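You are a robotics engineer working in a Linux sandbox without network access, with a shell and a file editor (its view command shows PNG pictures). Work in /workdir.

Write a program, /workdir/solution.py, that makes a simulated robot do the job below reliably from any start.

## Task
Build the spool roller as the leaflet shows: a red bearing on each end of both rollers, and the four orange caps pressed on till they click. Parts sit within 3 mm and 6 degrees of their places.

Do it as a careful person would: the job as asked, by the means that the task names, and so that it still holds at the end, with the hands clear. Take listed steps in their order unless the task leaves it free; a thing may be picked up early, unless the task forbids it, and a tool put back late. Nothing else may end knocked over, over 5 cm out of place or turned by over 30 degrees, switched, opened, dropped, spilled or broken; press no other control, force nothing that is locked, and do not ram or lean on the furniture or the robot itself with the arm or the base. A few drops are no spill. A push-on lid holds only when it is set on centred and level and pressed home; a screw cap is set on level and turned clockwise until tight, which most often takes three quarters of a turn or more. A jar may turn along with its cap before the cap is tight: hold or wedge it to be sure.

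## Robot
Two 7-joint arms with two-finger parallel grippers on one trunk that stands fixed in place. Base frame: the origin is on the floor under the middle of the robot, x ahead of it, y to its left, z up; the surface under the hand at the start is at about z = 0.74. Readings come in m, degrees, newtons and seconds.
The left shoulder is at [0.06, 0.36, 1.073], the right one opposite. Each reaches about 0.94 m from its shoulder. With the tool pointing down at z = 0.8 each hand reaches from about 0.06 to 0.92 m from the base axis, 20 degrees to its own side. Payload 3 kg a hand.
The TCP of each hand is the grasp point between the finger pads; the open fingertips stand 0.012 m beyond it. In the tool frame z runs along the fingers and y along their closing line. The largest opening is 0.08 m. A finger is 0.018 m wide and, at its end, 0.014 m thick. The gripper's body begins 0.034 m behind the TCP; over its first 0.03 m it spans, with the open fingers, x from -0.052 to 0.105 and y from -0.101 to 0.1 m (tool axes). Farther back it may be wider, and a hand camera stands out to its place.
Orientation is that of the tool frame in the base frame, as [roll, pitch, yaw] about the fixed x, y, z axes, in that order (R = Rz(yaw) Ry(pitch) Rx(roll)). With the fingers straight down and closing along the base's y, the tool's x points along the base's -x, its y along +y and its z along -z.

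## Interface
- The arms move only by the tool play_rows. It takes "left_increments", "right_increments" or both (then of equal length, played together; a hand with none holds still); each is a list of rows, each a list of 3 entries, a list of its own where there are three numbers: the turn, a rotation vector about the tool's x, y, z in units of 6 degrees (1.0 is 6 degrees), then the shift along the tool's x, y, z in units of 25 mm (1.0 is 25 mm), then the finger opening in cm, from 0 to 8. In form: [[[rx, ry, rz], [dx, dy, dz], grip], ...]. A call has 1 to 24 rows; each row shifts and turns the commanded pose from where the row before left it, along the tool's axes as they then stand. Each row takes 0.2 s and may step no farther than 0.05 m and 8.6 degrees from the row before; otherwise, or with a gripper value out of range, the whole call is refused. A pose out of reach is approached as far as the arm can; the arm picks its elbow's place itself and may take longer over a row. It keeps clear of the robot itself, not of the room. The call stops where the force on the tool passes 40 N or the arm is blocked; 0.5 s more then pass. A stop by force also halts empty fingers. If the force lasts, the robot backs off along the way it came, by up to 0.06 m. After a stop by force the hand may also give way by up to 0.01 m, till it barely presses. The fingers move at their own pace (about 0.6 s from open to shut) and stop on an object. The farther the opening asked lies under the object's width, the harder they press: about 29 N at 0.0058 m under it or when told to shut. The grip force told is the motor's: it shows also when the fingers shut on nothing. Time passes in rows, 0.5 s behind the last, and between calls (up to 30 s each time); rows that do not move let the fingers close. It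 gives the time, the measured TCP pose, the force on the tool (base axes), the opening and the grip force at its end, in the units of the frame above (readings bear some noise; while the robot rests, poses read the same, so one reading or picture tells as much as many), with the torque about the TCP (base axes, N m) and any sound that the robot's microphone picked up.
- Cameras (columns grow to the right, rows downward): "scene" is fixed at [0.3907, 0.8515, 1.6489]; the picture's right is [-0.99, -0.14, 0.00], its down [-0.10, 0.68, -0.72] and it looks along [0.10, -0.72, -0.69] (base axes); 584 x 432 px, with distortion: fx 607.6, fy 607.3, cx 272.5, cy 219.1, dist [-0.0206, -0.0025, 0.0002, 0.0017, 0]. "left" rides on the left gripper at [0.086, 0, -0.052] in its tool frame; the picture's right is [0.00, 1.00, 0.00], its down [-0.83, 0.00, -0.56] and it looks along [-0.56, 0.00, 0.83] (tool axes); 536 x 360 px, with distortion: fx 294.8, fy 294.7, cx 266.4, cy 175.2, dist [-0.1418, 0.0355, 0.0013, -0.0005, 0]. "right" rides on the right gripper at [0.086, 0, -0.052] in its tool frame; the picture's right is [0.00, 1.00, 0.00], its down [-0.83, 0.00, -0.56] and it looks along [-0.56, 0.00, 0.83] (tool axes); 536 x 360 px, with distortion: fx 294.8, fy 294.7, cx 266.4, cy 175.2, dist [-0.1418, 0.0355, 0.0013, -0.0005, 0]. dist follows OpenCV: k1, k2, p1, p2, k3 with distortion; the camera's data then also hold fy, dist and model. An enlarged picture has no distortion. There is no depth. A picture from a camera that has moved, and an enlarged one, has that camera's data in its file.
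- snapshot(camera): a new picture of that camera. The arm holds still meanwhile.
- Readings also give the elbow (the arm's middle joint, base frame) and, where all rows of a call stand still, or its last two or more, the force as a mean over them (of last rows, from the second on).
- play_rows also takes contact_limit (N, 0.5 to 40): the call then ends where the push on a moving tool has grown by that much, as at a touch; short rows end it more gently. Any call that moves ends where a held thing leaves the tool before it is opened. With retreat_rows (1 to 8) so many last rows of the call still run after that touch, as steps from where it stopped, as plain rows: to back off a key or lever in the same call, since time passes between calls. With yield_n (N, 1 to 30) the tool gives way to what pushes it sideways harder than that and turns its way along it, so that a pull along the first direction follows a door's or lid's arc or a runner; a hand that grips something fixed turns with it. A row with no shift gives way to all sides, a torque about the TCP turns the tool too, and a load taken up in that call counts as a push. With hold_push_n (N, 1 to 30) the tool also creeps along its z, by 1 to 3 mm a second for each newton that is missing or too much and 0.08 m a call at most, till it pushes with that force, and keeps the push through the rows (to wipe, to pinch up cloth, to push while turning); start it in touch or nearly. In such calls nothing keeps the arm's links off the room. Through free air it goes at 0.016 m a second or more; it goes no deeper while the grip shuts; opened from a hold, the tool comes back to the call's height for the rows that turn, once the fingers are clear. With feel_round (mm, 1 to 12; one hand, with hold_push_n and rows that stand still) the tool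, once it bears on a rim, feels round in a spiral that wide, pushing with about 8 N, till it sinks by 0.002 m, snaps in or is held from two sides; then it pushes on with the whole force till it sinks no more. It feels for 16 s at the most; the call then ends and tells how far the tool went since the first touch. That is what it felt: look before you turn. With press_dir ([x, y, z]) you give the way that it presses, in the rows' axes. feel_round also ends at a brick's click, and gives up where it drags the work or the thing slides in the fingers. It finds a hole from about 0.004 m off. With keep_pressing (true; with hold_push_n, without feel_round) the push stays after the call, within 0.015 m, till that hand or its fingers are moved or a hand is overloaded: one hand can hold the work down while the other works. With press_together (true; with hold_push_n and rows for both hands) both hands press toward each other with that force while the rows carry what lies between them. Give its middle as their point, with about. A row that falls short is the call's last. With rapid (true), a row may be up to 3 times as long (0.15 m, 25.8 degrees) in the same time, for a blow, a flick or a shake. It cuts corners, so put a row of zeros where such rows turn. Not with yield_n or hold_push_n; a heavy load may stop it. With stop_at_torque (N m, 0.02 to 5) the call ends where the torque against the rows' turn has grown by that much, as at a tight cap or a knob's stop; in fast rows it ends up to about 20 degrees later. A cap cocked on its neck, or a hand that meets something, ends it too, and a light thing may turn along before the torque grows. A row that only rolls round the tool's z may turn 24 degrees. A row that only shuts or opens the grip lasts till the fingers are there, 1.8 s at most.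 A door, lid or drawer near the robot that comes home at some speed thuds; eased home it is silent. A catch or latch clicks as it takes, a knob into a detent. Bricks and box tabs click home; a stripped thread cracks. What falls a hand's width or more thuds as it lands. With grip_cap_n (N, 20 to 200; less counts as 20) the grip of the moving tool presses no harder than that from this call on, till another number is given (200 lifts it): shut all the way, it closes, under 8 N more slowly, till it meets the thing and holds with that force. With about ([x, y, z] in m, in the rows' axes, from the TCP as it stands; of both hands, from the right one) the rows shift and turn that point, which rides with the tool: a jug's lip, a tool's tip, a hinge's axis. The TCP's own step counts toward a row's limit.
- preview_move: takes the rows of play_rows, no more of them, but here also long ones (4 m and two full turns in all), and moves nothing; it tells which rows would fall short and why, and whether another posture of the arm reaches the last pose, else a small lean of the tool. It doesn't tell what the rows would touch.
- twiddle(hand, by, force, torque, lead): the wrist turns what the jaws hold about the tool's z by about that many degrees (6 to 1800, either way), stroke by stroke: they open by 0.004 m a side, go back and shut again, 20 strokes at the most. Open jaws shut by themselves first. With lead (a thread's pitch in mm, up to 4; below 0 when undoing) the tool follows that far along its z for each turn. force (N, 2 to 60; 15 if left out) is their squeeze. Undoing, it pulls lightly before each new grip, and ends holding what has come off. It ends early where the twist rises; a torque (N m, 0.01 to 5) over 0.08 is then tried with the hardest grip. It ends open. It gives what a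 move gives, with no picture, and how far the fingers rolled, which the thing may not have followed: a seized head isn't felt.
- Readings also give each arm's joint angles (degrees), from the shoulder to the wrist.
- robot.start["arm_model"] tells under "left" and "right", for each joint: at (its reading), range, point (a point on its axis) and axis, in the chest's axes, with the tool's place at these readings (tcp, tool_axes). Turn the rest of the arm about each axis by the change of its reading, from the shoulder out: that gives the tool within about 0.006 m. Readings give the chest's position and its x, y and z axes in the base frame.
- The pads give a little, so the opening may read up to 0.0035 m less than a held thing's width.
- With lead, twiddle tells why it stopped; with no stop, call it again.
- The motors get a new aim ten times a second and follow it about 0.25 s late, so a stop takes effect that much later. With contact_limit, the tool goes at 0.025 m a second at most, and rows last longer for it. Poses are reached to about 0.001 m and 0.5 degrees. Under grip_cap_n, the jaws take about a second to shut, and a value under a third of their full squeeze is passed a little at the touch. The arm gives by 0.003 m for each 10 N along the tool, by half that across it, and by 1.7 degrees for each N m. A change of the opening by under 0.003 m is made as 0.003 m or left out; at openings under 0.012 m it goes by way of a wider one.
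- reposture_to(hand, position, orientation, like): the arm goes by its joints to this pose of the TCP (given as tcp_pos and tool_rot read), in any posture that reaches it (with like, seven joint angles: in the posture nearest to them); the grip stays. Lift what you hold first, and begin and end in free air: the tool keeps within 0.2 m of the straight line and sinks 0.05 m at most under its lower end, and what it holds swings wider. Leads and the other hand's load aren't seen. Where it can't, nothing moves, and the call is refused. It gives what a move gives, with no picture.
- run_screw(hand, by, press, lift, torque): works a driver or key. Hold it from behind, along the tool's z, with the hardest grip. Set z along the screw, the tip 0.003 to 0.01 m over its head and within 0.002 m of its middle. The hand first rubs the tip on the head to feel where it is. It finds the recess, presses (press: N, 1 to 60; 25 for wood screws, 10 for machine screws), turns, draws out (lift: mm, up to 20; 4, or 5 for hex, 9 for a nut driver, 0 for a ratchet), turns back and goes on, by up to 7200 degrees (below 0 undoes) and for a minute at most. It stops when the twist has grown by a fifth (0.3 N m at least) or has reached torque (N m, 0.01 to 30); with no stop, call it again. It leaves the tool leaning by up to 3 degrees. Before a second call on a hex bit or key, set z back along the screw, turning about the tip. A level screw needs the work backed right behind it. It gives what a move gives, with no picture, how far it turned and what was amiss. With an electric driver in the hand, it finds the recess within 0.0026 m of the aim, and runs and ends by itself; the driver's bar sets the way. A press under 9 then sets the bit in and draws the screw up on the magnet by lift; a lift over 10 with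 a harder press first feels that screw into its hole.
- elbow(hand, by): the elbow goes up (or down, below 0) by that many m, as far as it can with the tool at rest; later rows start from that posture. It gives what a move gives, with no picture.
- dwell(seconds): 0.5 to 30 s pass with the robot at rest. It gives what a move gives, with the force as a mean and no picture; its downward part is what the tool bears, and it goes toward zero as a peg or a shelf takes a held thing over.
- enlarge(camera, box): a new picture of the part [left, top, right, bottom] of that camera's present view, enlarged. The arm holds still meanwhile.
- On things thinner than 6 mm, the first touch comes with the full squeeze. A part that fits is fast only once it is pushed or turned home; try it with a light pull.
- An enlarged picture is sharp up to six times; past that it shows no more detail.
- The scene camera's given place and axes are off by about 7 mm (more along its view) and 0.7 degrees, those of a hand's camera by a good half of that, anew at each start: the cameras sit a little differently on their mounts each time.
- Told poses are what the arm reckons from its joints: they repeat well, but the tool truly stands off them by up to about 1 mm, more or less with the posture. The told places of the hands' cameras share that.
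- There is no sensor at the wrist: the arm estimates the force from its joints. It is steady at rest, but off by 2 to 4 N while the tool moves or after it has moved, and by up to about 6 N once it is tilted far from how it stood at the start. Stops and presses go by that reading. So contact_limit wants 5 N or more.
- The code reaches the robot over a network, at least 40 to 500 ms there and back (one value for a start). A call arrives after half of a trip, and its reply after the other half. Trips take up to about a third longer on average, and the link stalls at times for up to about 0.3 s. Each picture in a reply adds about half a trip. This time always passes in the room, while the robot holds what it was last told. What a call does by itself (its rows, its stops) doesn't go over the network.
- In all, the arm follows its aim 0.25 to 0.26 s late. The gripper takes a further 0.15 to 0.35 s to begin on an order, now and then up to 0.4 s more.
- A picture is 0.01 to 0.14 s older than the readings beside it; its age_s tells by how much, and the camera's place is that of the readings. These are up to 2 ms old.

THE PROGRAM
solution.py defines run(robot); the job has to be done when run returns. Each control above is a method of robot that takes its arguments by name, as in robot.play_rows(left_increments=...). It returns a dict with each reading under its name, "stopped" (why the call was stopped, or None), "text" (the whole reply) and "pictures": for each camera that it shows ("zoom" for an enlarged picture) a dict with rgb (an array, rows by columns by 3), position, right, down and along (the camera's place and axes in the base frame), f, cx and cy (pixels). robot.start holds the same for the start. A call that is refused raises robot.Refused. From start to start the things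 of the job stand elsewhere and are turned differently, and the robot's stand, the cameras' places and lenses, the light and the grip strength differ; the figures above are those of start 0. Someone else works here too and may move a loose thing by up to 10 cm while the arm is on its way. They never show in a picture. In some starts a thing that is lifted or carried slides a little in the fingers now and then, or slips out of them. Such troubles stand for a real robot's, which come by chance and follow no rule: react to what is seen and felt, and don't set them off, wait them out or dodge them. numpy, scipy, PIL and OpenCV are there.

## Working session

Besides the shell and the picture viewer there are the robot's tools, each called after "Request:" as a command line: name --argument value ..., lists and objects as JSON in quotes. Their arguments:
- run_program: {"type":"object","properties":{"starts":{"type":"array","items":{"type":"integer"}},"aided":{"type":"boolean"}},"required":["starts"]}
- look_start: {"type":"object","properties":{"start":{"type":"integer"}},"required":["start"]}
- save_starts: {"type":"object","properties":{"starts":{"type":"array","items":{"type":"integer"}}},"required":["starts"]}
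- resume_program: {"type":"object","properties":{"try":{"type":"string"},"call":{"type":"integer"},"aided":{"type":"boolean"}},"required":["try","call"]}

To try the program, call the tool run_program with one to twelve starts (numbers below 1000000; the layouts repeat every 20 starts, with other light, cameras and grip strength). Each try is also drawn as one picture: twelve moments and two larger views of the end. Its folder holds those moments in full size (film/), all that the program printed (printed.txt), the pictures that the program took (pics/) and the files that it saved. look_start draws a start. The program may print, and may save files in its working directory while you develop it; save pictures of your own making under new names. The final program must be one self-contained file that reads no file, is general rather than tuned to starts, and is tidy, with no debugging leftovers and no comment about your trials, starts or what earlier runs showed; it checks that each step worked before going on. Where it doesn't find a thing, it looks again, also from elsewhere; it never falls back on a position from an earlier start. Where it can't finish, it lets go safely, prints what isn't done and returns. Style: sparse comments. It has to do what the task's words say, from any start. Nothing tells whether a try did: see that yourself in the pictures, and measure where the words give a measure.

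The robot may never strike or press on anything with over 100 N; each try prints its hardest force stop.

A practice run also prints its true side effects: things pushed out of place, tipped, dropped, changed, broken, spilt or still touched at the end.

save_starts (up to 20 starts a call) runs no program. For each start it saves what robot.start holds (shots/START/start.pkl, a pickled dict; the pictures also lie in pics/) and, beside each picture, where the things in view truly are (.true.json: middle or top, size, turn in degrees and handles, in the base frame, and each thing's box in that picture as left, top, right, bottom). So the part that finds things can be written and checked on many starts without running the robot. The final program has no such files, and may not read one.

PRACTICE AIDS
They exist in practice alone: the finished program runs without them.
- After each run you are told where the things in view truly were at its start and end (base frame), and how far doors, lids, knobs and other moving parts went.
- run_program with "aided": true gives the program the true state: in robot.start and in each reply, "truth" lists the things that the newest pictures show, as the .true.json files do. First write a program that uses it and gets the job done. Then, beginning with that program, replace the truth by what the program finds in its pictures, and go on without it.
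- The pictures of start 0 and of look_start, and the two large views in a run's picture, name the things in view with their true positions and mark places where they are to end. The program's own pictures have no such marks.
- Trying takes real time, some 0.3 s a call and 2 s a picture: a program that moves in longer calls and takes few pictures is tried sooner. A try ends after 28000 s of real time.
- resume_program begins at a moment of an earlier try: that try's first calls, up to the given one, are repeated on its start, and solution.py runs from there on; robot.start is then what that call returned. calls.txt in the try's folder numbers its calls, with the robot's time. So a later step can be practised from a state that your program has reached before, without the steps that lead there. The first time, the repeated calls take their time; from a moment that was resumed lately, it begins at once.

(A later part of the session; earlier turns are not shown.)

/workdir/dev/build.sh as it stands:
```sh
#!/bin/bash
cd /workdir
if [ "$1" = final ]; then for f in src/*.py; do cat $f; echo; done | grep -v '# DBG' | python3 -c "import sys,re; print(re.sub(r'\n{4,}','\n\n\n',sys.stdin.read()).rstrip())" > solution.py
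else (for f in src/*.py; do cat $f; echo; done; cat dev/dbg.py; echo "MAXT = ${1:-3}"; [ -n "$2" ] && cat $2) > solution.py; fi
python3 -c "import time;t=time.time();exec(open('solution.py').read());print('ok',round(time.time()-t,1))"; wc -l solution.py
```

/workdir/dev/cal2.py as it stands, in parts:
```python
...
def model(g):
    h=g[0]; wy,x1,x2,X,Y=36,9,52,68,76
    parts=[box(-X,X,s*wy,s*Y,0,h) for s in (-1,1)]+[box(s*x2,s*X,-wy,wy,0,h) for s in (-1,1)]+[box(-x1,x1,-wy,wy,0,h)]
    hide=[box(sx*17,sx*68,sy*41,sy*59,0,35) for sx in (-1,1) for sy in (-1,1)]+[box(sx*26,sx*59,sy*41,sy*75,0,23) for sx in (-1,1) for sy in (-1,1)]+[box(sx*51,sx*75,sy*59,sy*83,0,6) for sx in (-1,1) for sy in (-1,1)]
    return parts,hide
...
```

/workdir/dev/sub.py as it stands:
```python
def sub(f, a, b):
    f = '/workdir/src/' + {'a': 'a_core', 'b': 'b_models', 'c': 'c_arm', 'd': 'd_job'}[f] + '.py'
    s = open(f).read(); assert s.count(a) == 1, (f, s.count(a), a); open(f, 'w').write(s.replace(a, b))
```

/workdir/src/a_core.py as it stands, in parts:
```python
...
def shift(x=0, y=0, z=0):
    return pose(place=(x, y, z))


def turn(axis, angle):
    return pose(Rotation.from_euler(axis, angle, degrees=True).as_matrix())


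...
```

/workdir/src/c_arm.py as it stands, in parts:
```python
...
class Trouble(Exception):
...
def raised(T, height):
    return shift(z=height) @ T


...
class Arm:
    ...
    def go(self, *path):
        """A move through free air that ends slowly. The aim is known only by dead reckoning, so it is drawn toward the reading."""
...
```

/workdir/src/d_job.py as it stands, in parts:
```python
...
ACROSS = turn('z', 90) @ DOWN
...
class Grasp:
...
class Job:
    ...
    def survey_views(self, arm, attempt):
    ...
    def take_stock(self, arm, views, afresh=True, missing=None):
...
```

```bash
cd /workdir && cat src/c_arm.py
```

```text
# ---------------------------------------------------------------- free space

def surface(corners, gap):
    low, high = corners.min(0), corners.max(0)
    grid = block(*(np.linspace(a, b, int((b - a) / gap) + 2) for a, b in zip(low, high)))
    return grid[(np.isclose(grid, low) | np.isclose(grid, high)).any(1)]


FINGER_POINTS = np.concatenate([surface(b, 2.5) for b in finger_blocks(0)[:2]])
BODY_POINTS = np.concatenate([surface(b, 9) for b in gripper_blocks(0)[4:]])


def gripper_points(opening):
    finger = FINGER_POINTS + (0, opening / 2, 0)
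    return np.concatenate([finger, finger * (1, -1, 1), BODY_POINTS])


def grippers_apart(A, opening_a, B, opening_b):
    points = apply(inv(A) @ B, gripper_points(opening_b))
    return min(np.maximum(b.min(0) - points, points - b.max(0)).max(1).min() for b in gripper_blocks(opening_a))


class Terrain:
    """The height of everything on the table, on a grid of millimetres."""
    ORIGIN, SIZE = np.array([-450, -800]), np.array([900, 1600])

    def __init__(self, solids, leaflet_foot):
        x = np.arange(self.SIZE[0])[:, None] + self.ORIGIN[0]
        self.height = (np.clip((x - leaflet_foot) / 0.48, 0, 270) + TABLE_Z).astype(np.float32)
        board = block((-BOARD_X, BOARD_X), (-BOARD_Y, BOARD_Y), (0,))
        clutter = [block((100, 300), (352 * s, 560 * s), (60,)) for s in SIDES]
        for solid in [board, *clutter, *PLATE, *SADDLES, *STOPS, *RESTS, *solids]:
            cells = solid[:, :2] - self.ORIGIN
            low, high = np.clip([cells.min(0) - 1, cells.max(0) + 2], 0, self.SIZE).astype(int)
            if (high > low).all():
                patch = self.height[low[0]:high[0], low[1]:high[1]]
                inside = draw([(cells - low)[:, ::-1]], (high - low)[::-1]) > 0
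                patch[inside] = np.maximum(patch[inside], solid[:, 2].max())
        self.grown = {}

    def under(self, points, margin):
        if margin not in self.grown:
            self.grown[margin] = cv2.dilate(self.height, cv2.getStructuringElement(cv2.MORPH_ELLIPSE, (2 * margin + 1,) * 2))
        i, j = np.clip(np.round(points[:, :2] - self.ORIGIN), 0, self.SIZE - 1).astype(int).T
        return self.grown[margin][i, j]

    def clearance(self, points, margin):
        """How far the points are above whatever lies within the margin of them."""
        return (points[:, 2] - self.under(points, margin)).min()


# ---------------------------------------------------------------- the arms

class Trouble(Exception):
    pass


def raised(T, height):
    return shift(z=height) @ T


def viewpoint(target, reach, heading, pitch):
    """The tool's pose from which its camera looks at the target."""
    return shift(*target) @ turn('z', heading) @ turn('y', pitch) @ DOWN @ pose(place=-CAMERA[:3, 3] - reach * CAMERA[:3, 2])


class Arm:
    def __init__(self, robot, name, side):
        self.robot, self.name, self.side = robot, name, side
        self.lens = robot.start['pictures'][name]
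        self.kit, self.mount, self.gains = np.eye(4), np.eye(4), np.full(3, 1 / 150, np.float32)
        self.opening, self.load, self.held_width = 80, None, 0
        self.heard = ''
        self.read(robot.start)
        self.aim = self.home = self.reading
        self.posture = self.joints

    def read(self, reply):
        rotation = Rotation.from_euler('xyz', reply[self.name + '_tool_rot'], degrees=True).as_matrix()
        self.reading = pose(rotation, 1000 * np.array(reply[self.name + '_tcp_pos']))
        self.width = 1000 * reply[self.name + '_grip_width']
        self.joints = list(reply[self.name + '_joint angles'])
        self.force = np.array(reply[self.name + '_ft_force'])  # DBG
        self.heard += str(reply.get('heard') or '')
        if reply.get('heard') or reply.get('stopped') and 'as was asked' not in reply['stopped']: log(self.name, 'heard', reply.get('heard'), 'stop', str(reply.get('stopped'))[:150], 'f', self.force, 't', reply['time'])  # DBG

    @property
    def tool(self):
        return inv(self.kit) @ self.reading

    @property
    def flipped(self):
        """A wrist that has turned over, as it may close to the trunk, soon runs into its limits."""
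        return abs(self.joints[4]) > 120

    @property
    def points(self):
        load = [np.concatenate(self.load.body)] if self.load else []
        return np.concatenate([gripper_points(max(self.opening, self.width)), *load])

    def twist(self, T):
        """The tool's turn about the vertical, counted from the middle of the wrist's range, and its lean."""
        R = turn('z', 75 * self.side) @ T @ inv(DOWN)
        _, _, z, w = Rotation.from_matrix(R[:3, :3]).as_quat(canonical=True)
        angle = np.degrees(2 * np.arctan2(z, w))
        return angle, between(turn('z', angle), R)[3:]

    def route(self, goal, terrain, start=None):
        """Up as far as needed, across without passing the wrist's limit, and down."""
        start = inv(self.kit) @ self.aim if start is None else start
        a, b = (np.r_[T[:3, 3], np.hstack(self.twist(T))] for T in (start, goal))
        count = int(max(np.linalg.norm(b[:3] - a[:3]) / 40, np.linalg.norm(b[3:] - a[3:]) / 7.5)) + 1
        path = [shift(*v[:3]) @ turn('z', v[3] - 75 * self.side) @ nudge(np.r_[0, 0, 0, v[4:]]) @ DOWN
                for v in np.linspace(a, b, count + 1)]
        if terrain is None:
            return path[1:]
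        clouds = [apply(T, self.points) for T in path]
        level = 10 + max(T[2, 3] + (np.maximum(terrain.under(c, 20), 26) - c[:, 2]).max() for T, c in zip(path, clouds))
        return [raised(T, max(0, level - T[2, 3])) for T in path] + [goal]

    def rows(self, path, stride, swing=8):
        rows, here = [], self.aim
        for goal in path:
            d = between(here, self.kit @ goal)
            if abs(d).max() < 0.05:
                continue
            count = int(max(np.linalg.norm(d[:3]) / stride, np.linalg.norm(d[3:]) / swing)) + 1
            for i in range(count):
                step = Rotation.from_rotvec(-d[3:] * i / count, degrees=True).apply(d[:3]) / count
                rows.append([(d[3:] / count / 6).tolist(), (step / 25).tolist(), self.opening / 10])
            here = self.kit @ goal
        return rows

    def reaches(self, path):
        thinned = path[:-3][::len(path) // 16 + 1] + path[-3:]
        rows = self.rows(thinned, 1000, 170)
        if not rows:
            return True
        try:
            text = self.robot.preview_move(**{self.name + '_increments': rows})['text']
        except self.robot.Refused:
            return False
        if 'fall short' in text: log('   preview', text[:200])  # DBG
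        return 'fall short' not in text

    def play(self, rows, **limits):
        return self.take_in(self.robot.play_rows(**{self.name + '_increments': rows}, **limits))

    def take_in(self, reply):
        self.read(reply)
        if reply['stopped']:
            self.aim = self.reading
        if self.load and self.width < self.held_width - 5:
            name, self.load = self.load.model.name, None
            raise Trouble(f'a {name} slipped out of the {self.name} hand')
        return bool(reply['stopped'])

    def follow(self, path, stride=45, rest=0, **limits):
        """Moves along the path and tells whether something stopped the tool."""
        rows = self.rows(path, stride) + [[[0, 0, 0], [0, 0, 0], self.opening / 10]] * rest
        for i in range(0, len(rows), 24):
            done = rows[i:i + 24]
            for spin, step, _ in done:
                self.aim = self.aim @ nudge(np.r_[25 * np.array(step), 6 * np.array(spin)])
            if self.play(done, **limits):
                return True
        return False

    def go(self, *path):
        """A move through free air that ends slowly. The aim is known only by dead reckoning, so it is drawn toward the reading."""
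        last = between(path[-1], path[-2] if len(path) > 1 else inv(self.kit) @ self.aim)
        if np.linalg.norm(last[:3]) > 14:
            path = (*path[:-1], path[-1] @ nudge(last * 6 / np.linalg.norm(last[:3])), path[-1])
        for _ in range(3):
            if self.follow(path, rest=2):
                raise Trouble(f'the {self.name} arm was stopped on its way')
            error = between(self.aim, self.reading)
            if np.linalg.norm(error[:3]) < 3 and np.linalg.norm(error[3:]) < 2:
                self.aim = self.aim @ nudge(0.4 * error)
                return
            log(self.name, 'go error', error)  # DBG
            self.aim, path = self.reading, path[-1:]
        raise Trouble(f'the {self.name} arm cannot reach its goal')

    def reposture(self, goal):
        T = self.aim = self.kit @ goal
        log(self.name, 'reposture from', self.tool[:3, 3], self.joints)  # DBG
        angles = Rotation.from_matrix(T[:3, :3]).as_euler('xyz', degrees=True)
        try:
            self.take_in(self.robot.reposture_to(hand=self.name, position=(T[:3, 3] / 1000).tolist(),
                                                 orientation=angles.tolist(), like=self.posture))
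        except self.robot.Refused:
            self.aim = self.reading
            raise Trouble(f'the {self.name} arm cannot change its posture')

    def touch(self, goal, force, stride=10):
        """Moves until the push has grown by force. Gives how far the tool stayed short of the goal."""
        way = unit(goal[:3, 3] - self.tool[:3, 3])
        self.follow([goal], stride, contact_limit=force)
        return (goal[:3, 3] - self.tool[:3, 3]) @ way

    def feel_round(self):
        self.play([[[0, 0, 0], [0, 0, 0], self.opening / 10]] * 2, hold_push_n=8, feel_round=2.5)
        self.aim = self.reading

    def jaws(self, opening):
        self.opening = opening
        if opening > 0:
            self.load = None
        self.play([[[0, 0, 0], [0, 0, 0], opening / 10]])

    def put_down(self, goal):
        self.touch(goal, 6)
        self.jaws(min(80, self.width + 12))
        self.go(raised(self.tool, 35))

    def grip(self, model, place, width):
        self.jaws(0)
        log(self.name, 'grip', model.name, 'w', self.width, 'for', width)  # DBG
        if not -4 < self.width - width < 1.5:
            self.jaws(min(80, width + 12))
            raise Trouble(f'the {self.name} hand missed a {model.name}')
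        self.load, self.held_width = Part(model, inv(self.tool) @ place), self.width

    def picture(self, box):
        zoom = self.robot.enlarge(camera=self.name, box=[int(round(b)) for b in box])
        note_truth(zoom)  # DBG
        zoom = zoom['pictures']['zoom']
        return View(self, zoom['rgb'], zoom['f'], (zoom['cx'], zoom['cy']))

    def look(self, point=None, span=0):
        """A picture of everything in view, or one that is about span wide around the point."""
        size = np.array(self.lens['rgb'].shape[1::-1])
        if point is None:
            return self.picture([0, 0, *size])
        p = apply(inv(self.tool @ CAMERA @ self.mount), point)
        flat = p[:2] / p[2]
        centre = flat * (1 - 0.12 * min(1, flat @ flat)) * self.lens['f'] + (self.lens['cx'], self.lens['cy'])
        half = size / 2 * np.clip(span * self.lens['f'] / p[2] / size[0], 0.2, 1)
        centre = np.clip(centre, half, size - half)
        return self.picture([*(centre - half), *(centre + half)])

    def look_sharp(self):
        """Everything in view at twice the resolution, pieced together from four pictures."""
        size = np.array(self.lens['rgb'].shape[1::-1])
        f, whole = 1.8 * self.lens['f'], np.zeros((2 * size[1], 2 * size[0], 3), np.float32)
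        for corner in itertools.product((0, 0.46), repeat=2):
            tile = self.picture([*(size * corner), *(size * corner + 0.54 * size)])
            matrix = np.c_[np.eye(2) * f / tile.f, size - tile.centre * f / tile.f]
            cv2.warpAffine(tile.rgb, matrix, tuple(2 * size), whole, borderMode=cv2.BORDER_TRANSPARENT)
        return View(self, whole, f, size)
```

```bash
cd /workdir && sed -n 1,420p src/d_job.py
```

```text
# ---------------------------------------------------------------- grasps, in the part's axes

FLIPS = (np.eye(4), turn('z', 180))
ACROSS = turn('z', 90) @ DOWN
# Ways to set a cap down, with their costs: upright, or near enough to its side to fall onto it.
CAP_FACES = [(np.eye(4), 0)] + [(turn('x', 90 * s + lean) @ turn('z', roll), (abs(lean) + abs(roll)) / 12) for s in SIDES
                                for lean in (0, -15, 15, -30, 30, -47, 47) for roll in (0, -20, 20, -35, 35)]


class Grasp:
    def __init__(self, tool, width, opening, cost, then='put in'):
        self.tool, self.width, self.opening, self.cost, self.then = tool, width, opening, cost, then


def roller_grasps():
    for flip, spin, along, pitch in itertools.product(FLIPS, range(-36, 37, 6), (0, -8, 8), (0, 12)):
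        tool = flip @ shift(y=along) @ turn('y', spin) @ ACROSS @ turn('y', pitch) @ shift(z=-4)
        yield Grasp(tool, 20, 32, abs(spin) / 12 + abs(along) / 4 + pitch / 6)


def bearing_grasps():
    for flip, spin, along, depth, opening in itertools.product(FLIPS, (0, 5, -5, 10, -10, 15, -15, 20, -20), (4, 7, 0), (9, 7.5), (38, 33)):
        tool = flip @ turn('y', spin) @ ACROSS @ shift(x=along, z=-depth)
        yield Grasp(tool, 26, opening, abs(spin) / 10 + abs(along - 4) / 4 + (9 - depth) / 2 + (38 - opening) / 5)
    for face, spin, opening in itertools.product((90, -90), range(0, 360, 15), (38, 33)):
        yield Grasp(turn('y', spin) @ turn('x', face) @ ACROSS @ shift(z=-9.4), 26, opening, 3 + (38 - opening) / 5, 'pass over')


def cap_grasps():
    """From the top to place it, by the feet to pass it on, or in any way to lay it down elsewhere."""
    for flip, opening in itertools.product(FLIPS, (59, 55)):
        narrow = (59 - opening) / 4
        yield Grasp(flip @ shift(z=19.5) @ ACROSS, 48, opening, narrow)
        for depth, lean in itertools.product((7.7, 10), (0, -12)):
            tool = flip @ shift(z=-4 + lean / 10) @ turn('x', 90) @ ACROSS @ turn('y', lean) @ shift(z=-depth)
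            yield Grasp(tool, 48, opening, 1 + narrow + (depth - 7.7) / 2 - lean / 6, 'pass over')
    lines = [((0, 0, 6.4), np.eye(4), 48), ((0, 0, 13), turn('z', 90), 12.6)]
    lines += [((16 * s, 0, 6.4), turn(axis, 90), width) for s in SIDES for axis, width in (('y', 24.8), ('z', 12.6))]
    ups, costs = np.array([face[2, :3] for face, _ in CAP_FACES]), np.array([cost for _, cost in CAP_FACES])
    floors = (np.concatenate(CAP) @ ups.T).min(0)
    skin = np.concatenate([surface(solid, 1.5) for solid in CAP[:2] + CAP[4:]])
    for (centre, axes, width), angle, depth, offset in itertools.product(
            lines, range(0, 360, 15), (2, 5, 8, 11, 13, 15, 17), (0, -4, 4, -8, 8)):
        tool = shift(*centre) @ axes @ turn('x', angle) @ ACROSS @ shift(x=offset, z=-depth)
        x, y, z = apply(inv(tool), skin).T
        bite = 2 * np.count_nonzero((abs(x) < 8) & (-6 < z) & (z < 11) & (y > width / 2 - 0.5))
        steepness = -ups @ tool[:3, 2]
        for flip in FLIPS if bite > 40 else ():
            lowest = (apply(tool @ flip, np.concatenate(gripper_blocks(width + 12))) @ ups.T).min(0)
            fits = (steepness > 0.66) & (lowest > floors + 2)
            if fits.any():
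                cost = 8 + 200 / bite + (costs + 8 * (1 - steepness))[fits].min() / 2
                yield Grasp(tool @ flip, width, width + 10, cost, 'lay down')


GRASPS = {Roller: list(roller_grasps()), Bearing: list(bearing_grasps()), Cap: list(cap_grasps())}
TAKE_OVER = {Bearing: Grasp(ACROSS @ turn('y', -7) @ shift(x=6, z=-9.5), 26, 38, 0), Cap: GRASPS[Cap][0]}


def lean_of(T):
    return np.degrees(np.arccos(np.clip(-T[2, 2], -1, 1)))


def on_frame(part):
    return bool((abs(np.concatenate(part.body)[:, :2]) < (62, 70)).all(1).any())


def alike(A, B):
    return distance(A, B) < 25 and np.linalg.norm(between(A, B)[3:]) < 14


def tightness(terrain, tool, opening):
    """A cost for the lack of room around the open gripper and its way in; None where it does not fit."""
    points = gripper_points(opening)
    points = apply(tool, np.concatenate([points, points - (0, 0, 12)]))
    if terrain.clearance(points, 1) < 0.2:
        return None
    return sum(cost for margin, cost in ((1, 4), (2, 6), (4, 1.5)) if terrain.clearance(points, margin) < 1)


# ---------------------------------------------------------------- the job

class Slot(Part):
    def __init__(self, model, x, y):
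        super().__init__(model, shift(x * AXLE_X, y * SEAT_Y, AXLE_Z))
        self.x, self.y, self.filled, self.clicked, self.pushes = x, y, False, False, 0

    def holds(self, part):
        """Whether the part is so nearly in place that a push will do the rest."""
        x, y, z = part.place[:3, 3] - self.place[:3, 3]
        square = abs(part.place[1, 1]) > 0.97 and part.place[2, 2] > 0.97
        outward = 20 if self.model is Bearing else 5
        return part.model is self.model and square and abs(x) < 4 and abs(z) < 4 and -5 < y * (self.y or 1) < outward


class Job:
    def __init__(self, robot):
        self.arms = {1: Arm(robot, 'left', 1), -1: Arm(robot, 'right', -1)}
        self.slots = [Slot(Roller, x, 0) for x in SIDES] + [Slot(m, x, y) for m in (Bearing, Cap) for x, y in CORNERS]
        self.loose, self.failed_grasps, self.stale, self.parked = [], [], set(SIDES), set()
        self.located, self.lost, self.bare = False, True, None

    def built(self):
        return [s for slot in self.slots if slot.filled for s in slot.body]

    def terrain(self, without=None):
        if self.located:
            return Terrain(self.built() + [s for part in self.loose if part is not without for s in part.body], self.bare)

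    def park(self, arm):
        if arm not in self.parked:
            home = inv(arm.kit) @ shift(400, 560 * arm.side, 1020) @ turn('z', -45 * arm.side) @ DOWN
            if arm.follow(arm.route(home, self.terrain()), rest=2):
                raise Trouble(f'the {arm.name} arm was stopped on its way')
            if arm.flipped or distance(arm.tool, home) > 5:
                arm.reposture(home)
            self.parked.add(arm)

    def unflip(self):
        for arm in self.arms.values():
            if arm.flipped:
                self.park(arm)

    def travel(self, arm, goal):
        self.park(self.arms[-arm.side])
        self.unflip()
        self.parked.discard(arm)
        arm.go(*arm.route(goal, self.terrain()))

    def visit(self, arm, target, reach, heading, pitch):
        self.travel(arm, viewpoint(target, reach, heading, pitch))

    # ------------------------------------------------------------ looking

    def locate(self):
        for side, x, y in ((1, 500, 0), (-1, 500, -120), (1, 500, 200), (-1, 620, 0), (1, 400, 0)):
            arm = self.arms[side]
            for each in self.arms.values():
                each.kit = np.eye(4)
            self.located = False
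            self.visit(arm, (x, y, TABLE_HEIGHT), 430, 0, 20)
            view = arm.look()
            score, kit = spot_frame(view)
            log('frame', score, kit[:3, 3]); keep('spot', view)  # DBG
            if score < 0.45:
                continue
            for each in self.arms.values():
                each.kit = kit
            self.located, self.bare = True, np.full(Terrain.SIZE[1], LEAFLET_X)
            if self.calibrate(arm) and self.calibrate(self.arms[-side]):
                self.lost = False
                return
        raise Trouble('the frame was not found')

    def calibrate(self, arm):
        arm.opening = 80
        self.visit(arm, (0, 0, 0), 220, 0, 5)
        views = [arm.look(), *self.survey_views(arm, 0)]
        share = calibrate(arm, views)
        log(arm.name, 'cal', share, between(np.eye(4), arm.mount), arm.kit[:3, 3])  # DBG
        if share < 0.6:
            return False
        arm.gains = board_gains(views[-1])
        for view in views:
            view.images.clear()
        self.bare = np.maximum(self.bare, bare_table(views))
        log('bare', self.bare[500:1101:50])  # DBG
        self.take_stock(arm, views[1:])
        return True

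    def survey_views(self, arm, attempt):
        s, arm.opening = arm.side, 80
        stations = [(((-20, 215 * s, 0), 290, -90 * s, 0), ((-20, 170 * s, 0), 330, 0, 22)),
                    (((-30, 90 * s, 0), 270, -130 * s, 0), ((-30, 110 * s, 0), 280, -40 * s, 0)),
                    (((-30, 330 * s, 0), 330, -60 * s, 5), ((-30, 300 * s, 0), 330, 30 * s, 0))][attempt]
        self.visit(arm, (0, 15 * s, 0), 200, (-90, -55, -125)[attempt] * s, 5)
        views = [arm.look()]
        for station in stations:
            self.visit(arm, *station)
            views.append(arm.look_sharp())
        return views

    def empty_slots(self, model):
        return [slot for slot in self.slots if slot.model is model and not slot.filled]

    def take_stock(self, arm, views, afresh=True, missing=None):
        keep('survey', *views)  # DBG
        if afresh:
            self.loose = [p for p in self.loose if p.middle[1] * arm.side < 0]
        for model, lookalikes, nearest in ((Roller, [LABEL], -150), (Bearing, [], -200), (Cap, STOPS, -200)):
            def wanted(p):
                return nearest < p[0] < 165 and -15 < p[1] * arm.side < 520

            if self.empty_slots(model):
                for part in search(model, views, lookalikes + self.built(), wanted, model is missing):
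                    self.loose = [p for p in self.loose if p.model is not model or np.linalg.norm(p.middle - part.middle) > 12]
                    self.loose.append(part)
                    log(arm.name, 'sees', model.name, part.middle, 'tilt', np.degrees(np.arccos(min(1, abs(part.place[2, 1])))).round(), off_truth(arm, part))  # DBG
        self.stale.discard(arm.side)

    def find(self, model):
        needed = len(self.empty_slots(model)) if self.stale else 1
        for side in list(self.stale):
            self.take_stock(self.arms[side], self.survey_views(self.arms[side], 0))
        for attempt, side in itertools.product(range(3), SIDES):
            if sum(p.model is model for p in self.loose) >= needed:
                break
            self.take_stock(self.arms[side], self.survey_views(self.arms[side], attempt), attempt == 0, model)
        parts = [p for p in self.loose if p.model is model]
        if not parts:
            raise Trouble(f'no {model.name} was found')
        return parts

    def recheck(self, arm, part):
        """A last look from right above the part, since it may have been moved."""
        model = part.model
        view = arm.look(part.middle, 3 * model.size + 40)
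        hidden = STOPS + [s for p in self.loose if p is not part and p.model is model for s in p.body]
        T, share = fit(model, part.place, [view], (6, 3, 1.5, 1), (4, 4, 0.1, 2, 2, 8), hidden)
        score = agreement(model, T, [view], [evidence(model, view, hidden)])
        log(arm.name, 'recheck', between(part.place, T), round(share, 2), round(score, 2)); keep('recheck', view, model=model, T=T)  # DBG
        if share < 0.4 or score < model.least:
            self.stale.add(arm.side)
            raise Trouble(f'a {model.name} is no longer where it was')
        part.place = settled(model, T)
        log('   truth', off_truth(arm, part))  # DBG

    def gauge_load(self, arm):
        """Measures how the part sits in the fingers, as it may have slid."""
        model, tool = arm.load.model, arm.tool
        expected = tool @ arm.load.place
        view = arm.look(apply(expected, model.middle), {Roller: 200, Bearing: 60, Cap: 85}[model])
        spread, hidden = (5, 0.5, 5, 1, 12, 1), []
        T, share = fit(model, expected, [view], (3, 1.5, 1.5, 0.8), spread, hidden, tool)
        if share < 0.7:
            pivot = pose(tool[:3, :3], apply(expected, model.middle))
            starts = [pivot @ nudge([x, 0, z, 0, pitch, 0]) @ inv(pivot) @ expected
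                      for x, z, pitch in itertools.product((-6, 0, 6), (-3, 3, 9), (-15, 0, 15))]
            fits = [fit(model, start, [view], (4, 2, 0.8), spread, hidden, tool) for start in starts]
            T, share = max([(T, share + 0.1)] + fits, key=lambda f: f[1])
        log(arm.name, 'in hand', between(pose(tool[:3, :3], expected[:3, 3]), pose(T[:3, :3] @ expected[:3, :3].T @ tool[:3, :3], T[:3, 3])), round(share, 2)); keep('hand', view, model=model, T=T)  # DBG
        if share < 0.4:
            raise Trouble(f'the {model.name} in the {arm.name} hand cannot be made out')
        arm.load.place = inv(tool) @ T
        if model is not Cap:
            arm.load.place = spun(arm.load.place, (0, 0, -1))

    def gauge_frame(self, arm):
        """The frame's pose as this camera sees it from here, for the frame has play and the arm its errors."""
        view = arm.look()
        hidden = self.built() + [s for p in self.loose for s in p.body] + (moved(arm.tool, arm.load.body) if arm.load else [])
        frame, share = fit(Frame, np.eye(4), [view], (4, 2, 1, 0.8), (2, 2, 0.4, 0.01, 0.01, 1), hidden)
        log(arm.name, 'frame', between(np.eye(4), frame)[[0, 1, 2, 5]], round(share, 2)); keep('frame', view, model=Frame, T=frame)  # DBG
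        if share < 0.4:
            self.lost = True
            raise Trouble('the frame cannot be made out')
        return frame

    def offset(self, arm, slot, frame):
        """How far the part at a slot is from its seat, or None if there is none."""
        model, seat = slot.model, frame @ slot.place
        view = arm.look(seat[:3, 3], 3 * model.size + 40)
        hidden = STOPS + [s for other in self.slots if other.filled and other.model is model and other is not slot for s in other.body]
        spread = {Roller: (2, 3, 0.4, 1, 0.01, 1), Bearing: (0.3, 8, 0.2, 1, 0.01, 1), Cap: (1, 0.5, 3, 2, 3, 2)}[model]
        T, share = fit(model, seat, [view], (6, 3, 1.5, 1), spread, hidden + (moved(arm.tool, arm.load.body) if arm.load else []))
        log(arm.name, 'offset', model.name, between(seat, T), round(share, 2)); keep('offset', view, model=model, T=T)  # DBG
        return between(seat, T) if share > 0.35 else None

    # ------------------------------------------------------------ picking up

    def plan(self, parts):
        """The cheapest grasp of any of the parts that has room and that an arm can reach."""
        self.unflip()
        options = []
        for part in parts:
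            terrain = self.terrain(without=part)
            for grasp in GRASPS[part.model]:
                tool = part.place @ grasp.tool
                tight = tightness(terrain, tool, grasp.opening) if tool[2, 2] < -0.7 else None
                if tight is None:
                    continue
                doubt = sum(2 + 3 * alike(T, tool) for T in self.failed_grasps if distance(T, tool) < 40)
                doubt -= 20 * on_frame(part)
                for arm in self.arms.values():
                    twist, across = abs(arm.twist(tool)[0]), max(0, -tool[1, 3] * arm.side)
                    cost = (grasp.cost + tight + doubt + lean_of(tool) / 15 + (twist / 100) ** 2 + across / 30
                            + 0.5 * (arm in self.parked))
                    if twist < 170:
                        options.append((cost, arm, part, grasp))
        terrain, refused = self.terrain(), []
        for cost, arm, part, grasp in sorted(options, key=lambda o: o[0]):
            tool = part.place @ grasp.tool
            if len(refused) > 25 or any(a is arm and alike(T, tool) for a, T in refused):
                continue
            if arm.reaches(arm.route(tool @ shift(z=-45), terrain) + [tool]):
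                log('plan', arm.name, part.model.name, part.middle, 'cost', round(cost, 1), grasp.cost, 'lean', round(lean_of(tool)), 'twist', round(arm.twist(tool)[0]))  # DBG
                return cost, arm, part, grasp
            refused.append((arm, tool))
        return None

    def pick(self, arm, part, grasp):
        arm.opening = grasp.opening
        self.travel(arm, part.place @ grasp.tool @ shift(z=-45))
        self.failed_grasps.append(part.place @ grasp.tool)
        self.recheck(arm, part)
        tool = part.place @ grasp.tool
        if self.terrain(without=part).clearance(apply(tool, gripper_points(grasp.opening)), 0) < 0:
            self.failed_grasps.pop()
            return False
        arm.go(tool @ shift(z=-28))
        short = arm.touch(tool, 8)
        log(arm.name, 'at grasp', between(tool, arm.tool))  # DBG
        if short > 2.5:
            arm.go(tool @ shift(z=-30))
            raise Trouble(f'something is in the way of the fingers at a {part.model.name}')
        arm.grip(part.model, part.place, grasp.width)
        self.loose.remove(part)
        arm.go(raised(tool, 20))
        self.failed_grasps.pop()
        return True

    def fetch(self, model):
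        """Picks up a part of this kind, after moving aside any cap that is in the way."""
        for _ in range(6):
            parts = self.find(model)
            plan = self.plan(parts)
            if plan is None or (model is not Cap and plan[0] > 8):
                caps = [c for c in self.loose if c.model is Cap
                        and any(0 < np.linalg.norm(c.middle - p.middle) < p.model.size + 42 for p in parts)]
                plan = self.plan(caps) or plan
            if plan is None:
                raise Trouble(f'no {model.name} can be grasped')
            _, arm, part, grasp = plan
            if self.pick(arm, part, grasp):
                if part.model is model:
                    return arm, grasp
                self.lay_down(arm, arm.side)
        raise Trouble(f'no {model.name} could be picked up')

    def lay_down(self, arm, side):
        """Puts the load on a free part of the board."""
        self.park(self.arms[-arm.side])
        self.unflip()
        self.parked.discard(arm)
        self.stale.add(side)
        load, terrain = arm.load, self.terrain()
        corners = np.concatenate(load.model.body)
        faces = CAP_FACES if load.model is Cap else [(np.eye(4), 0)]
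        options = []
        for x, y, yaw, (face, cost) in itertools.product((-85, -50, 45), (130, 190, 250), range(0, 360, 45), faces):
            place = shift(x, y * side) @ turn('z', yaw) @ face @ shift(*-np.array(load.model.middle))
            place = raised(place, 0.5 - apply(place, corners)[:, 2].min())
            tool = place @ inv(load.place)
            if tool[2, 2] < -0.6 and terrain.clearance(apply(tool, gripper_points(arm.width + 12)), 3) > 0.3:
                room = sum(terrain.clearance(apply(place, corners), margin) < 0 for margin in (8, 16, 25))
                if room < 3:
                    feet = apply(pose(place[:3, :3]), (0, 0, -1))[1] * side
                    options.append((cost + 3 * room + lean_of(tool) / 20 + (arm.twist(tool)[0] / 90) ** 2 - feet
                                    + distance(tool, arm.tool) / 150, place, tool))
        for _, place, tool in sorted(options, key=lambda o: o[0])[:15]:
            path = arm.route(raised(tool, 12), terrain)
            if arm.reaches(path + [tool]):
                log(arm.name, 'lay down', place[:3, 3], 'lean', lean_of(tool))  # DBG
                arm.go(*path)
                return arm.put_down(raised(tool, -1))
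        arm.put_down(raised(arm.tool, TABLE_Z - arm.tool[2, 3]))

    # ------------------------------------------------------------ passing over

    def offer(self, giver, taker, grasp):
        """Holds the load out at a slant and brings the other hand near. Gives the pose in which that hand would take it."""
        load, terrain = giver.load, self.terrain()
        holds = [load.place] if load.model is Cap else [spun(load.place, (0, s, 0)) for s in SIDES]
        for x, y in ((-70, 190), (-40, 190), (-70, 0), (0, 190), (-10, 0), (-70, 100), (40, 0)):
            places = [shift(x, y * giver.side) @ turn('x', 45 * giver.side) @ flip for flip in FLIPS]
            give = min((P @ inv(H) for P in places for H in holds), key=lambda T: lean_of(T) + abs(giver.twist(T)[0]) / 10)
            take = max((P @ grasp.tool for P in places), key=lambda T: T[1, 0] * taker.side)
            points = np.concatenate([apply(give, giver.points), apply(take, taker.points)])
            give, take = (raised(T, 14 - terrain.clearance(points, 10)) for T in (give, take))
            giving = giver.route(give, terrain)
            taking = taker.route(shift(y=70 * taker.side) @ take @ shift(z=-45), terrain) + [take @ shift(z=-35)]
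            if giver.reaches(giving):
                giver.go(*giving)
                if taker.reaches(taking + [take]):
                    log('pass at', x, y, giver.joints)  # DBG
                    self.parked.discard(taker)
                    taker.go(*taking)
                    return take
        raise Trouble(f'there is no place to pass a {load.model.name}')

    def pass_over(self, giver):
        """Turns a part that was lying on its side upright by passing it to the other hand, which it gives."""
        taker, model = self.arms[-giver.side], giver.load.model
        grasp = TAKE_OVER[model]
        taker.opening = grasp.opening
        take = self.offer(giver, taker, grasp)
        self.gauge_load(giver)
        place = giver.tool @ giver.load.place
        if model is Bearing:
            place = spun(place, -take[:3, 2])
        take = min((place @ flip @ grasp.tool for flip in FLIPS), key=lambda T: abs(between(T, take)[5]))
        for _ in range(5 if model is Cap else 2):
            if min(grippers_apart(giver.tool, giver.width, take, w) for w in (grasp.width, grasp.opening)) > 0.8:
                break
            take = take @ shift(z=-1)
        else:
            raise Trouble(f'the {model.name} leaves no room for the other hand')
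        taker.go(take @ shift(z=-18))
        if taker.touch(take, 8) > 2.5:
            raise Trouble(f'the hands met before the {model.name} was reached')
        taker.grip(model, place, grasp.width)
        giver.jaws(grasp.width + (14 if model is Cap else 5))
        aside = 3 if model is Cap else 0
        back = giver.tool @ shift(x=aside, z=-24)
        giver.follow([giver.tool @ shift(x=aside, z=-3), back], 6, rest=1)
        giver.follow([shift(y=60 * giver.side, z=60) @ back])
        self.park(giver)
        return taker

    # ------------------------------------------------------------ putting in
```

```bash
cd /workdir && sed -n '421,$p' src/d_job.py
```

```text
    def line_up(self, arm, slot, outward=0):
        """Hovers over a slot and gives the tool's pose that would put the load there, and the frame's pose."""
        def goal(frame):
            seat = frame @ shift(y=outward * slot.y) @ slot.place
            return min((seat @ flip @ inv(arm.load.place) for flip in FLIPS), key=lambda T: abs(arm.twist(T)[0]))

        self.travel(arm, raised(goal(np.eye(4)), 45))
        frame = self.gauge_frame(arm)
        self.gauge_load(arm)
        if lean_of(goal(frame)) > 30:
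            raise Trouble(f'the {slot.model.name} has turned in the fingers')
        return goal(frame), frame

    def hover(self, slot):
        arm = self.arms[slot.y or 1]
        self.travel(arm, shift(slot.x * AXLE_X, slot.y * 55, 90) @ turn('z', -90 * arm.side) @ DOWN)
        return arm, self.gauge_frame(arm)

    def put_roller(self, arm, slot):
        for along in (0, 1.3, -1.3, 0, 0.7, -0.7, 2.2, -2.2):
            if along == 0:
                centred, frame = self.line_up(arm, slot)
            goal = shift(y=along) @ centred
            arm.go(raised(goal, 25))
            short = arm.touch(raised(goal, -2), 6) - 2
            log(arm.name, 'roller short', short, between(goal, arm.tool))  # DBG
            if short < 6:
                break
            arm.go(raised(arm.tool, 10))
        else:
            raise Trouble('the roller does not go into its notches')
        arm.jaws(32)
        arm.go(raised(goal, 50))
        self.check_roller(slot, arm, frame)

    def check_roller(self, slot, arm, frame):
        error = self.offset(arm, slot, frame)
        if error is None or abs(error[:3]).max() > 3.5:
            raise Trouble('the roller is not in its notches')

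    def put_bearing(self, arm, slot):
        for _ in range(3):
            goal, frame = self.line_up(arm, slot, 15.5)
            arm.go(raised(goal, 22))
            short = arm.touch(raised(goal, 0.2), 7)
            log(arm.name, 'bearing short', short, between(goal, arm.tool))  # DBG
            if short <= 2.5:
                break
            arm.go(raised(goal, 30))
        else:
            raise Trouble('the bearing does not go into its trough')
        arm.touch(shift(y=-7 * slot.y, z=0.2) @ goal, 8, 3)
        arm.jaws(38)
        self.push_bearing(slot, arm, frame)

    def push_bearing(self, slot, arm, frame):
        """Pushes on the bearing's outer face with the sides of both fingers, the shaft between them."""
        def at(y, z):
            return frame @ shift(slot.x * AXLE_X, slot.y * y, z) @ turn('z', -90 * slot.y) @ DOWN

        for height in (36.8, 37.5, 38.2):
            if distance(arm.tool, at(60, height)) > 15 or abs(between(arm.tool, at(60, height))[3:]).max() > 8:
                arm.opening = 38
                self.travel(arm, at(86, 60))
            arm.go(at(86, height))
            arm.jaws(13)
            arm.touch(at(55, height), 10, 4)
            log(arm.name, 'push', arm.tool[:3, 3], arm.force)  # DBG
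            back = shift(y=8 * slot.y) @ arm.tool
            arm.go(back, raised(back, 43))
            error = self.offset(arm, slot, frame)
            if error is not None and error[1] * slot.y < 1.2:
                return
        raise Trouble('the bearing is not home')

    def put_cap(self, arm, slot):
        arm.heard = ''
        for attempt in range(4):
            goal, frame = self.line_up(arm, slot)
            if attempt == 0 and arm.side == slot.y:
                self.check_bearing(slot, arm, frame)
            arm.go(raised(goal, 12))
            short = arm.touch(raised(goal, -1), 7, 3) - 1
            log(arm.name, 'cap short', short, between(goal, arm.tool))  # DBG
            if 3 < short < 9:
                arm.feel_round()
                short = arm.tool[2, 3] - goal[2, 3]
                log(arm.name, 'felt', short, between(goal, arm.tool))  # DBG
            # A cap that is on its pins must not be pulled up, as the frame would come with it.
            if short <= 3.5:
                break
            arm.go(raised(arm.tool, 10))
        else:
            raise Trouble('the cap does not go onto its pins')
        arm.jaws(60)
        arm.go(raised(arm.tool, 22))
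        self.press_cap(slot, arm, frame)

    def check_bearing(self, cap_slot, arm, frame):
        slot = next(s for s in self.slots if s.model is Bearing and (s.x, s.y) == (cap_slot.x, cap_slot.y))
        error = self.offset(arm, slot, frame)
        if error is None or error[1] * slot.y > 1.8:
            slot.filled = False
            raise Trouble('a bearing has left its seat')

    def press_cap(self, slot, arm, frame):
        top = min((frame @ slot.place @ shift(z=CAP_TOP + 12) @ flip @ ACROSS for flip in FLIPS), key=lambda T: abs(arm.twist(T)[0]))
        arm.opening = 20
        arm.go(raised(top, 9))
        for force in (33, 38):
            arm.touch(raised(top, -20), force, 3)
            log(arm.name, 'press', arm.tool[2, 3] - top[2, 3], arm.force, arm.heard)  # DBG
            arm.go(raised(top, 9))
            slot.clicked |= 'snap' in arm.heard or 'click' in arm.heard
            if slot.clicked:
                break
        arm.heard = ''
        arm.go(raised(top, 40))
        error = self.offset(arm, slot, frame)
        if error is None or error[2] > (2.5 if slot.clicked else 0.5):
            raise Trouble('the cap has not clicked home')

    # ------------------------------------------------------------ the whole

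    def fill_next(self):
        model = next(slot.model for slot in self.slots if not slot.filled)
        empty = self.empty_slots(model)
        for slot, part in itertools.product(empty, self.find(model)):
            if slot.holds(part) and (slot.pushes < 2 or model is Cap):
                slot.pushes += 1
                self.loose.remove(part)
                {Roller: self.check_roller, Bearing: self.push_bearing, Cap: self.press_cap}[model](slot, *self.hover(slot))
                break
        else:
            arm, grasp = self.fetch(model)
            if grasp.then == 'lay down':
                return self.lay_down(arm, arm.side)
            if grasp.then == 'pass over':
                arm = self.pass_over(arm)
            slot = max(empty, key=lambda s: s.y * arm.side)
            if model is Bearing and slot.y != arm.side:
                return self.lay_down(arm, slot.y)
            slot.pushes = 0
            {Roller: self.put_roller, Bearing: self.put_bearing, Cap: self.put_cap}[model](arm, slot)
        slot.filled = True
        log('=== filled', model.name, slot.x, slot.y)  # DBG

    def inspect(self):
        """A last look at the rollers and the caps, which hold the bearings in."""
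        for arm in sorted(self.arms.values(), key=lambda arm: arm in self.parked):
            self.visit(arm, (0, 30 * arm.side, 30), 150, -90 * arm.side, 10)
            frame = self.gauge_frame(arm)
            for slot in self.slots:
                if (slot.model is Cap and slot.y == arm.side) or (slot.model is Roller and slot.x == arm.side):
                    error = self.offset(arm, slot, frame)
                    slot.filled = error is not None and abs(error[:3]).max() < 3.5
        if not all(slot.filled for slot in self.slots):
            raise Trouble('a part is out of place')

    def recover(self):
        """Backs the hands away, empties them and forgets where the loose parts were."""
        self.stale = set(SIDES)
        for arm in sorted(self.arms.values(), key=lambda arm: arm.load is not None):
            if self.located and arm not in self.parked and (arm.tool[2, 3] < 70 or lean_of(arm.tool) > 35):
                arm.follow([arm.tool @ shift(z=-40)], 8, rest=1)
        for arm in self.arms.values():
            if arm.load:
                self.lay_down(arm, arm.side)

    def build(self):
        best, setbacks, troubled = 0, 0, False
        while setbacks < 12:
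            try:
                if troubled:
                    self.recover()
                troubled = False
                if self.lost:
                    self.locate()
                if all(slot.filled for slot in self.slots):
                    return self.inspect()
                self.fill_next()
            except Trouble as trouble:
                print(f'Starting a step over: {trouble}.')
                troubles()  # DBG
                troubled, setbacks = True, setbacks + 1
            done = sum(slot.filled for slot in self.slots)
            best, setbacks = max(best, done), 0 if done > best else setbacks + 1
        raise Trouble('the work makes no headway')

    def withdraw(self):
        for arm in self.arms.values():
            if arm.load:
                arm.put_down(raised(arm.tool, TABLE_Z - arm.tool[2, 3]))
            self.park(arm)
        for arm in self.arms.values():
            arm.opening = 80
            arm.go(*arm.route(inv(arm.kit) @ arm.home, None))


def run(robot):
    job = Job(robot)
    for step in (job.build, job.recover, job.withdraw):
        try:
            step()
        except (Trouble, robot.Refused) as trouble:
            print(f'Giving up: {trouble}.')
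    missing = [slot.model.name for slot in job.slots if not slot.filled]
    print('Not done: ' + ', '.join(missing) if missing else 'The spool roller is built.')
```

View /workdir/start0/pics/000_scene.png

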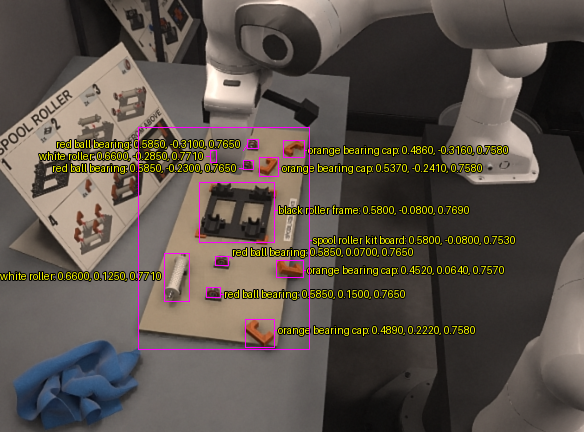

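```bash
cd /workdir && ls; ls pics | head -50; cat dev/dbg.py; cat dev/x_drop.py; cat dev/lg.sh
```

```text
dev
pics
runs
shots
solution.py
src
start0
all0.png
all1.png
m.png
m2.png

# ---- debugging
import pickle
np.set_printoptions(precision=2, suppress=True, linewidth=170)
_n = [0, 0]; _truth = []; _log = []
def log(*a):
    _log.append(' '.join(str(round(float(x), 2)) if isinstance(x, (float, np.floating)) else str(x) for x in a))
    open('log.txt', 'a').write(_log[-1] + '\n')
def troubles():
    import traceback; log('TROUBLE', traceback.format_exc().splitlines()[-1]); _n[1] += 1
    if _n[1] > MAXT: raise Trouble('too many')
def note_truth(r):
    t = r.get('truth') or []
    _truth[:] = [q for q in _truth if all(np.linalg.norm(np.subtract(q['centre'], u['centre'])) > 0.01 for u in t)][-30:] + list(t)
def off_truth(arm, part):
    key = {'cap': 'orange', 'bearing': 'red', 'roller': 'white'}[part.model.name]
    c = [apply(arm.kit, part.middle) - 1000 * np.array(q['centre']) for q in _truth if key in q['name']]
    return min(c, key=np.linalg.norm).round(1) if c else ''
def keep(tag, *views, model=None, T=None):
    _n[0] += 1
    out = [dict(rgb=cv2.imencode('.png', v.rgb.astype(np.uint8))[1], f=v.f, centre=v.centre, reading=v.reading, width=v.width, kit=v.arm.kit, mount=v.arm.mount, gains=v.arm.gains, side=v.arm.side) for v in views]
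    pickle.dump((out, model and model.__name__, T), open(f'v{_n[0]:03d}_{tag}.pkl', 'wb'))
MAXT = 3
import os
_seed = int(os.path.basename(os.getcwd()).split('start')[-1]) if 'start' in os.getcwd() else None
_orig_follow = Arm.follow
_state = {}
def _follow(self, path, stride=45, rest=0, **limits):
    import sys
    callers = [f.f_code.co_name for f, _ in __import__('traceback').walk_stack(None)]
    if self.load and not limits and len(path) > 4 and _state['left'].get(self.load.model.name) and ('line_up' in callers or _state['rng'].random() < 0.25):
        name = self.load.model.name
        _state['left'][name] -= 1
        k = _state['rng'].integers(len(path) // 2, len(path))
        _orig_follow(self, path[:k], stride)
        if name == 'bearing' and _state['rng'].random() < 0.7: _orig_follow(self, [self.tool @ turn('y', 30)], stride)
        log('DROP', name, self.tool[:3, 3])
        self.jaws(self.width + 8)
        self.jaws(0)
        raise Trouble(f'test drop of a {name}')
    return _orig_follow(self, path, stride, rest, **limits)
Arm.follow = _follow
_run = run
def run(robot):
    _state['rng'] = np.random.default_rng(int(robot.start['pictures']['scene']['rgb'].sum()) % 100000)
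    _state['left'] = dict(DROPS)
    job = Job(robot)
    job.slots = [s for s in job.slots if s.model.name in KINDS]
    if 'cap' not in KINDS:
        job.slots += [Slot(Cap, 1, 1)]
        fill = job.fill_next
        def fill_next():
            if all(s.filled for s in job.slots[:-1]): raise SystemExit
            fill()
        job.fill_next = fill_next
    try:
        job.build()
    except SystemExit: print('test done')
    except Trouble as t: print('gave up', t)
    job.recover(); job.withdraw()
DROPS = {'bearing': 1, 'cap': 2}; KINDS = ('roller', 'bearing', 'cap')
#!/bin/bash
grep -v '^   ?' /workdir/runs/$1/log.txt | sed 's/stopped in row.* f \[/f [/; s/  */ /g; s/<run_path>.//' | cut -c1-${W:-170}
```

```bash
cd /workdir/dev && cp -r ../src ../dev/src_bak_024 && python3 - <<'E'
from sub import sub
sub('d', """    for face, spin, opening in itertools.product((90, -90), range(0, 360, 15), (38, 33)):
        yield Grasp(turn('y', spin) @ turn('x', face) @ ACROSS @ shift(z=-9.4), 26, opening, 3 + (38 - opening) / 5, 'pass over')""",
"""    for face, spin, depth, opening in itertools.product((90, -90), range(0, 360, 15), (9.4, 11.5), (38, 33)):
        tool = turn('y', spin) @ turn('x', face) @ ACROSS @ shift(z=-depth)
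        yield Grasp(tool, 26, opening, 3 + 4 * (depth - 9.4) + (38 - opening) / 5, 'pass over')""")
sub('d', """        self.located, self.lost, self.bare = False, True, None
""", """        self.located, self.lost, self.bare, self.astray = False, True, None, set()
""")
sub('d', "def take_stock(self, arm, views, afresh=True, missing=None):", "def take_stock(self, arm, views, afresh=True):")
sub('d', "wanted, model is missing):", "wanted, model in self.astray):")
sub('d', """                break
            self.take_stock(self.arms[side], self.survey_views(self.arms[side], attempt), attempt == 0, model)""",
"""                break
            self.astray.add(model)
            self.take_stock(self.arms[side], self.survey_views(self.arms[side], attempt), attempt == 0)""")
sub('d', """            if plan is None:
                raise Trouble(f'no {model.name} can be grasped')""", """            if plan is None:
                self.astray.add(model)
                raise Trouble(f'no {model.name} can be grasped')""")
sub('d', """            slot = max(empty, key=lambda s: s.y * arm.side)
""", """            slot = max(empty, key=lambda s: (s.y * arm.side, self.room_at(s)))
""")
sub('d', """    def park(self, arm):""", """    def room_at(self, slot):
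        return min([50] + [np.linalg.norm(part.middle - slot.middle) for part in self.loose])

    def park(self, arm):""")
E
cd .. && dev/build.sh 6
```

```text
ok 1.0
1466 solution.py
```

```bash
cd /workdir/dev && python3 - <<'E'
from sub import sub
sub('d', """        self.loose.remove(part)
        arm.go(raised(tool, 20))""", """        self.loose.remove(part)
        self.astray.discard(part.model)
        arm.go(raised(tool, 20))""")
E
cd .. && dev/build.sh 6
```

```text
ok 1.1
1467 solution.py
```

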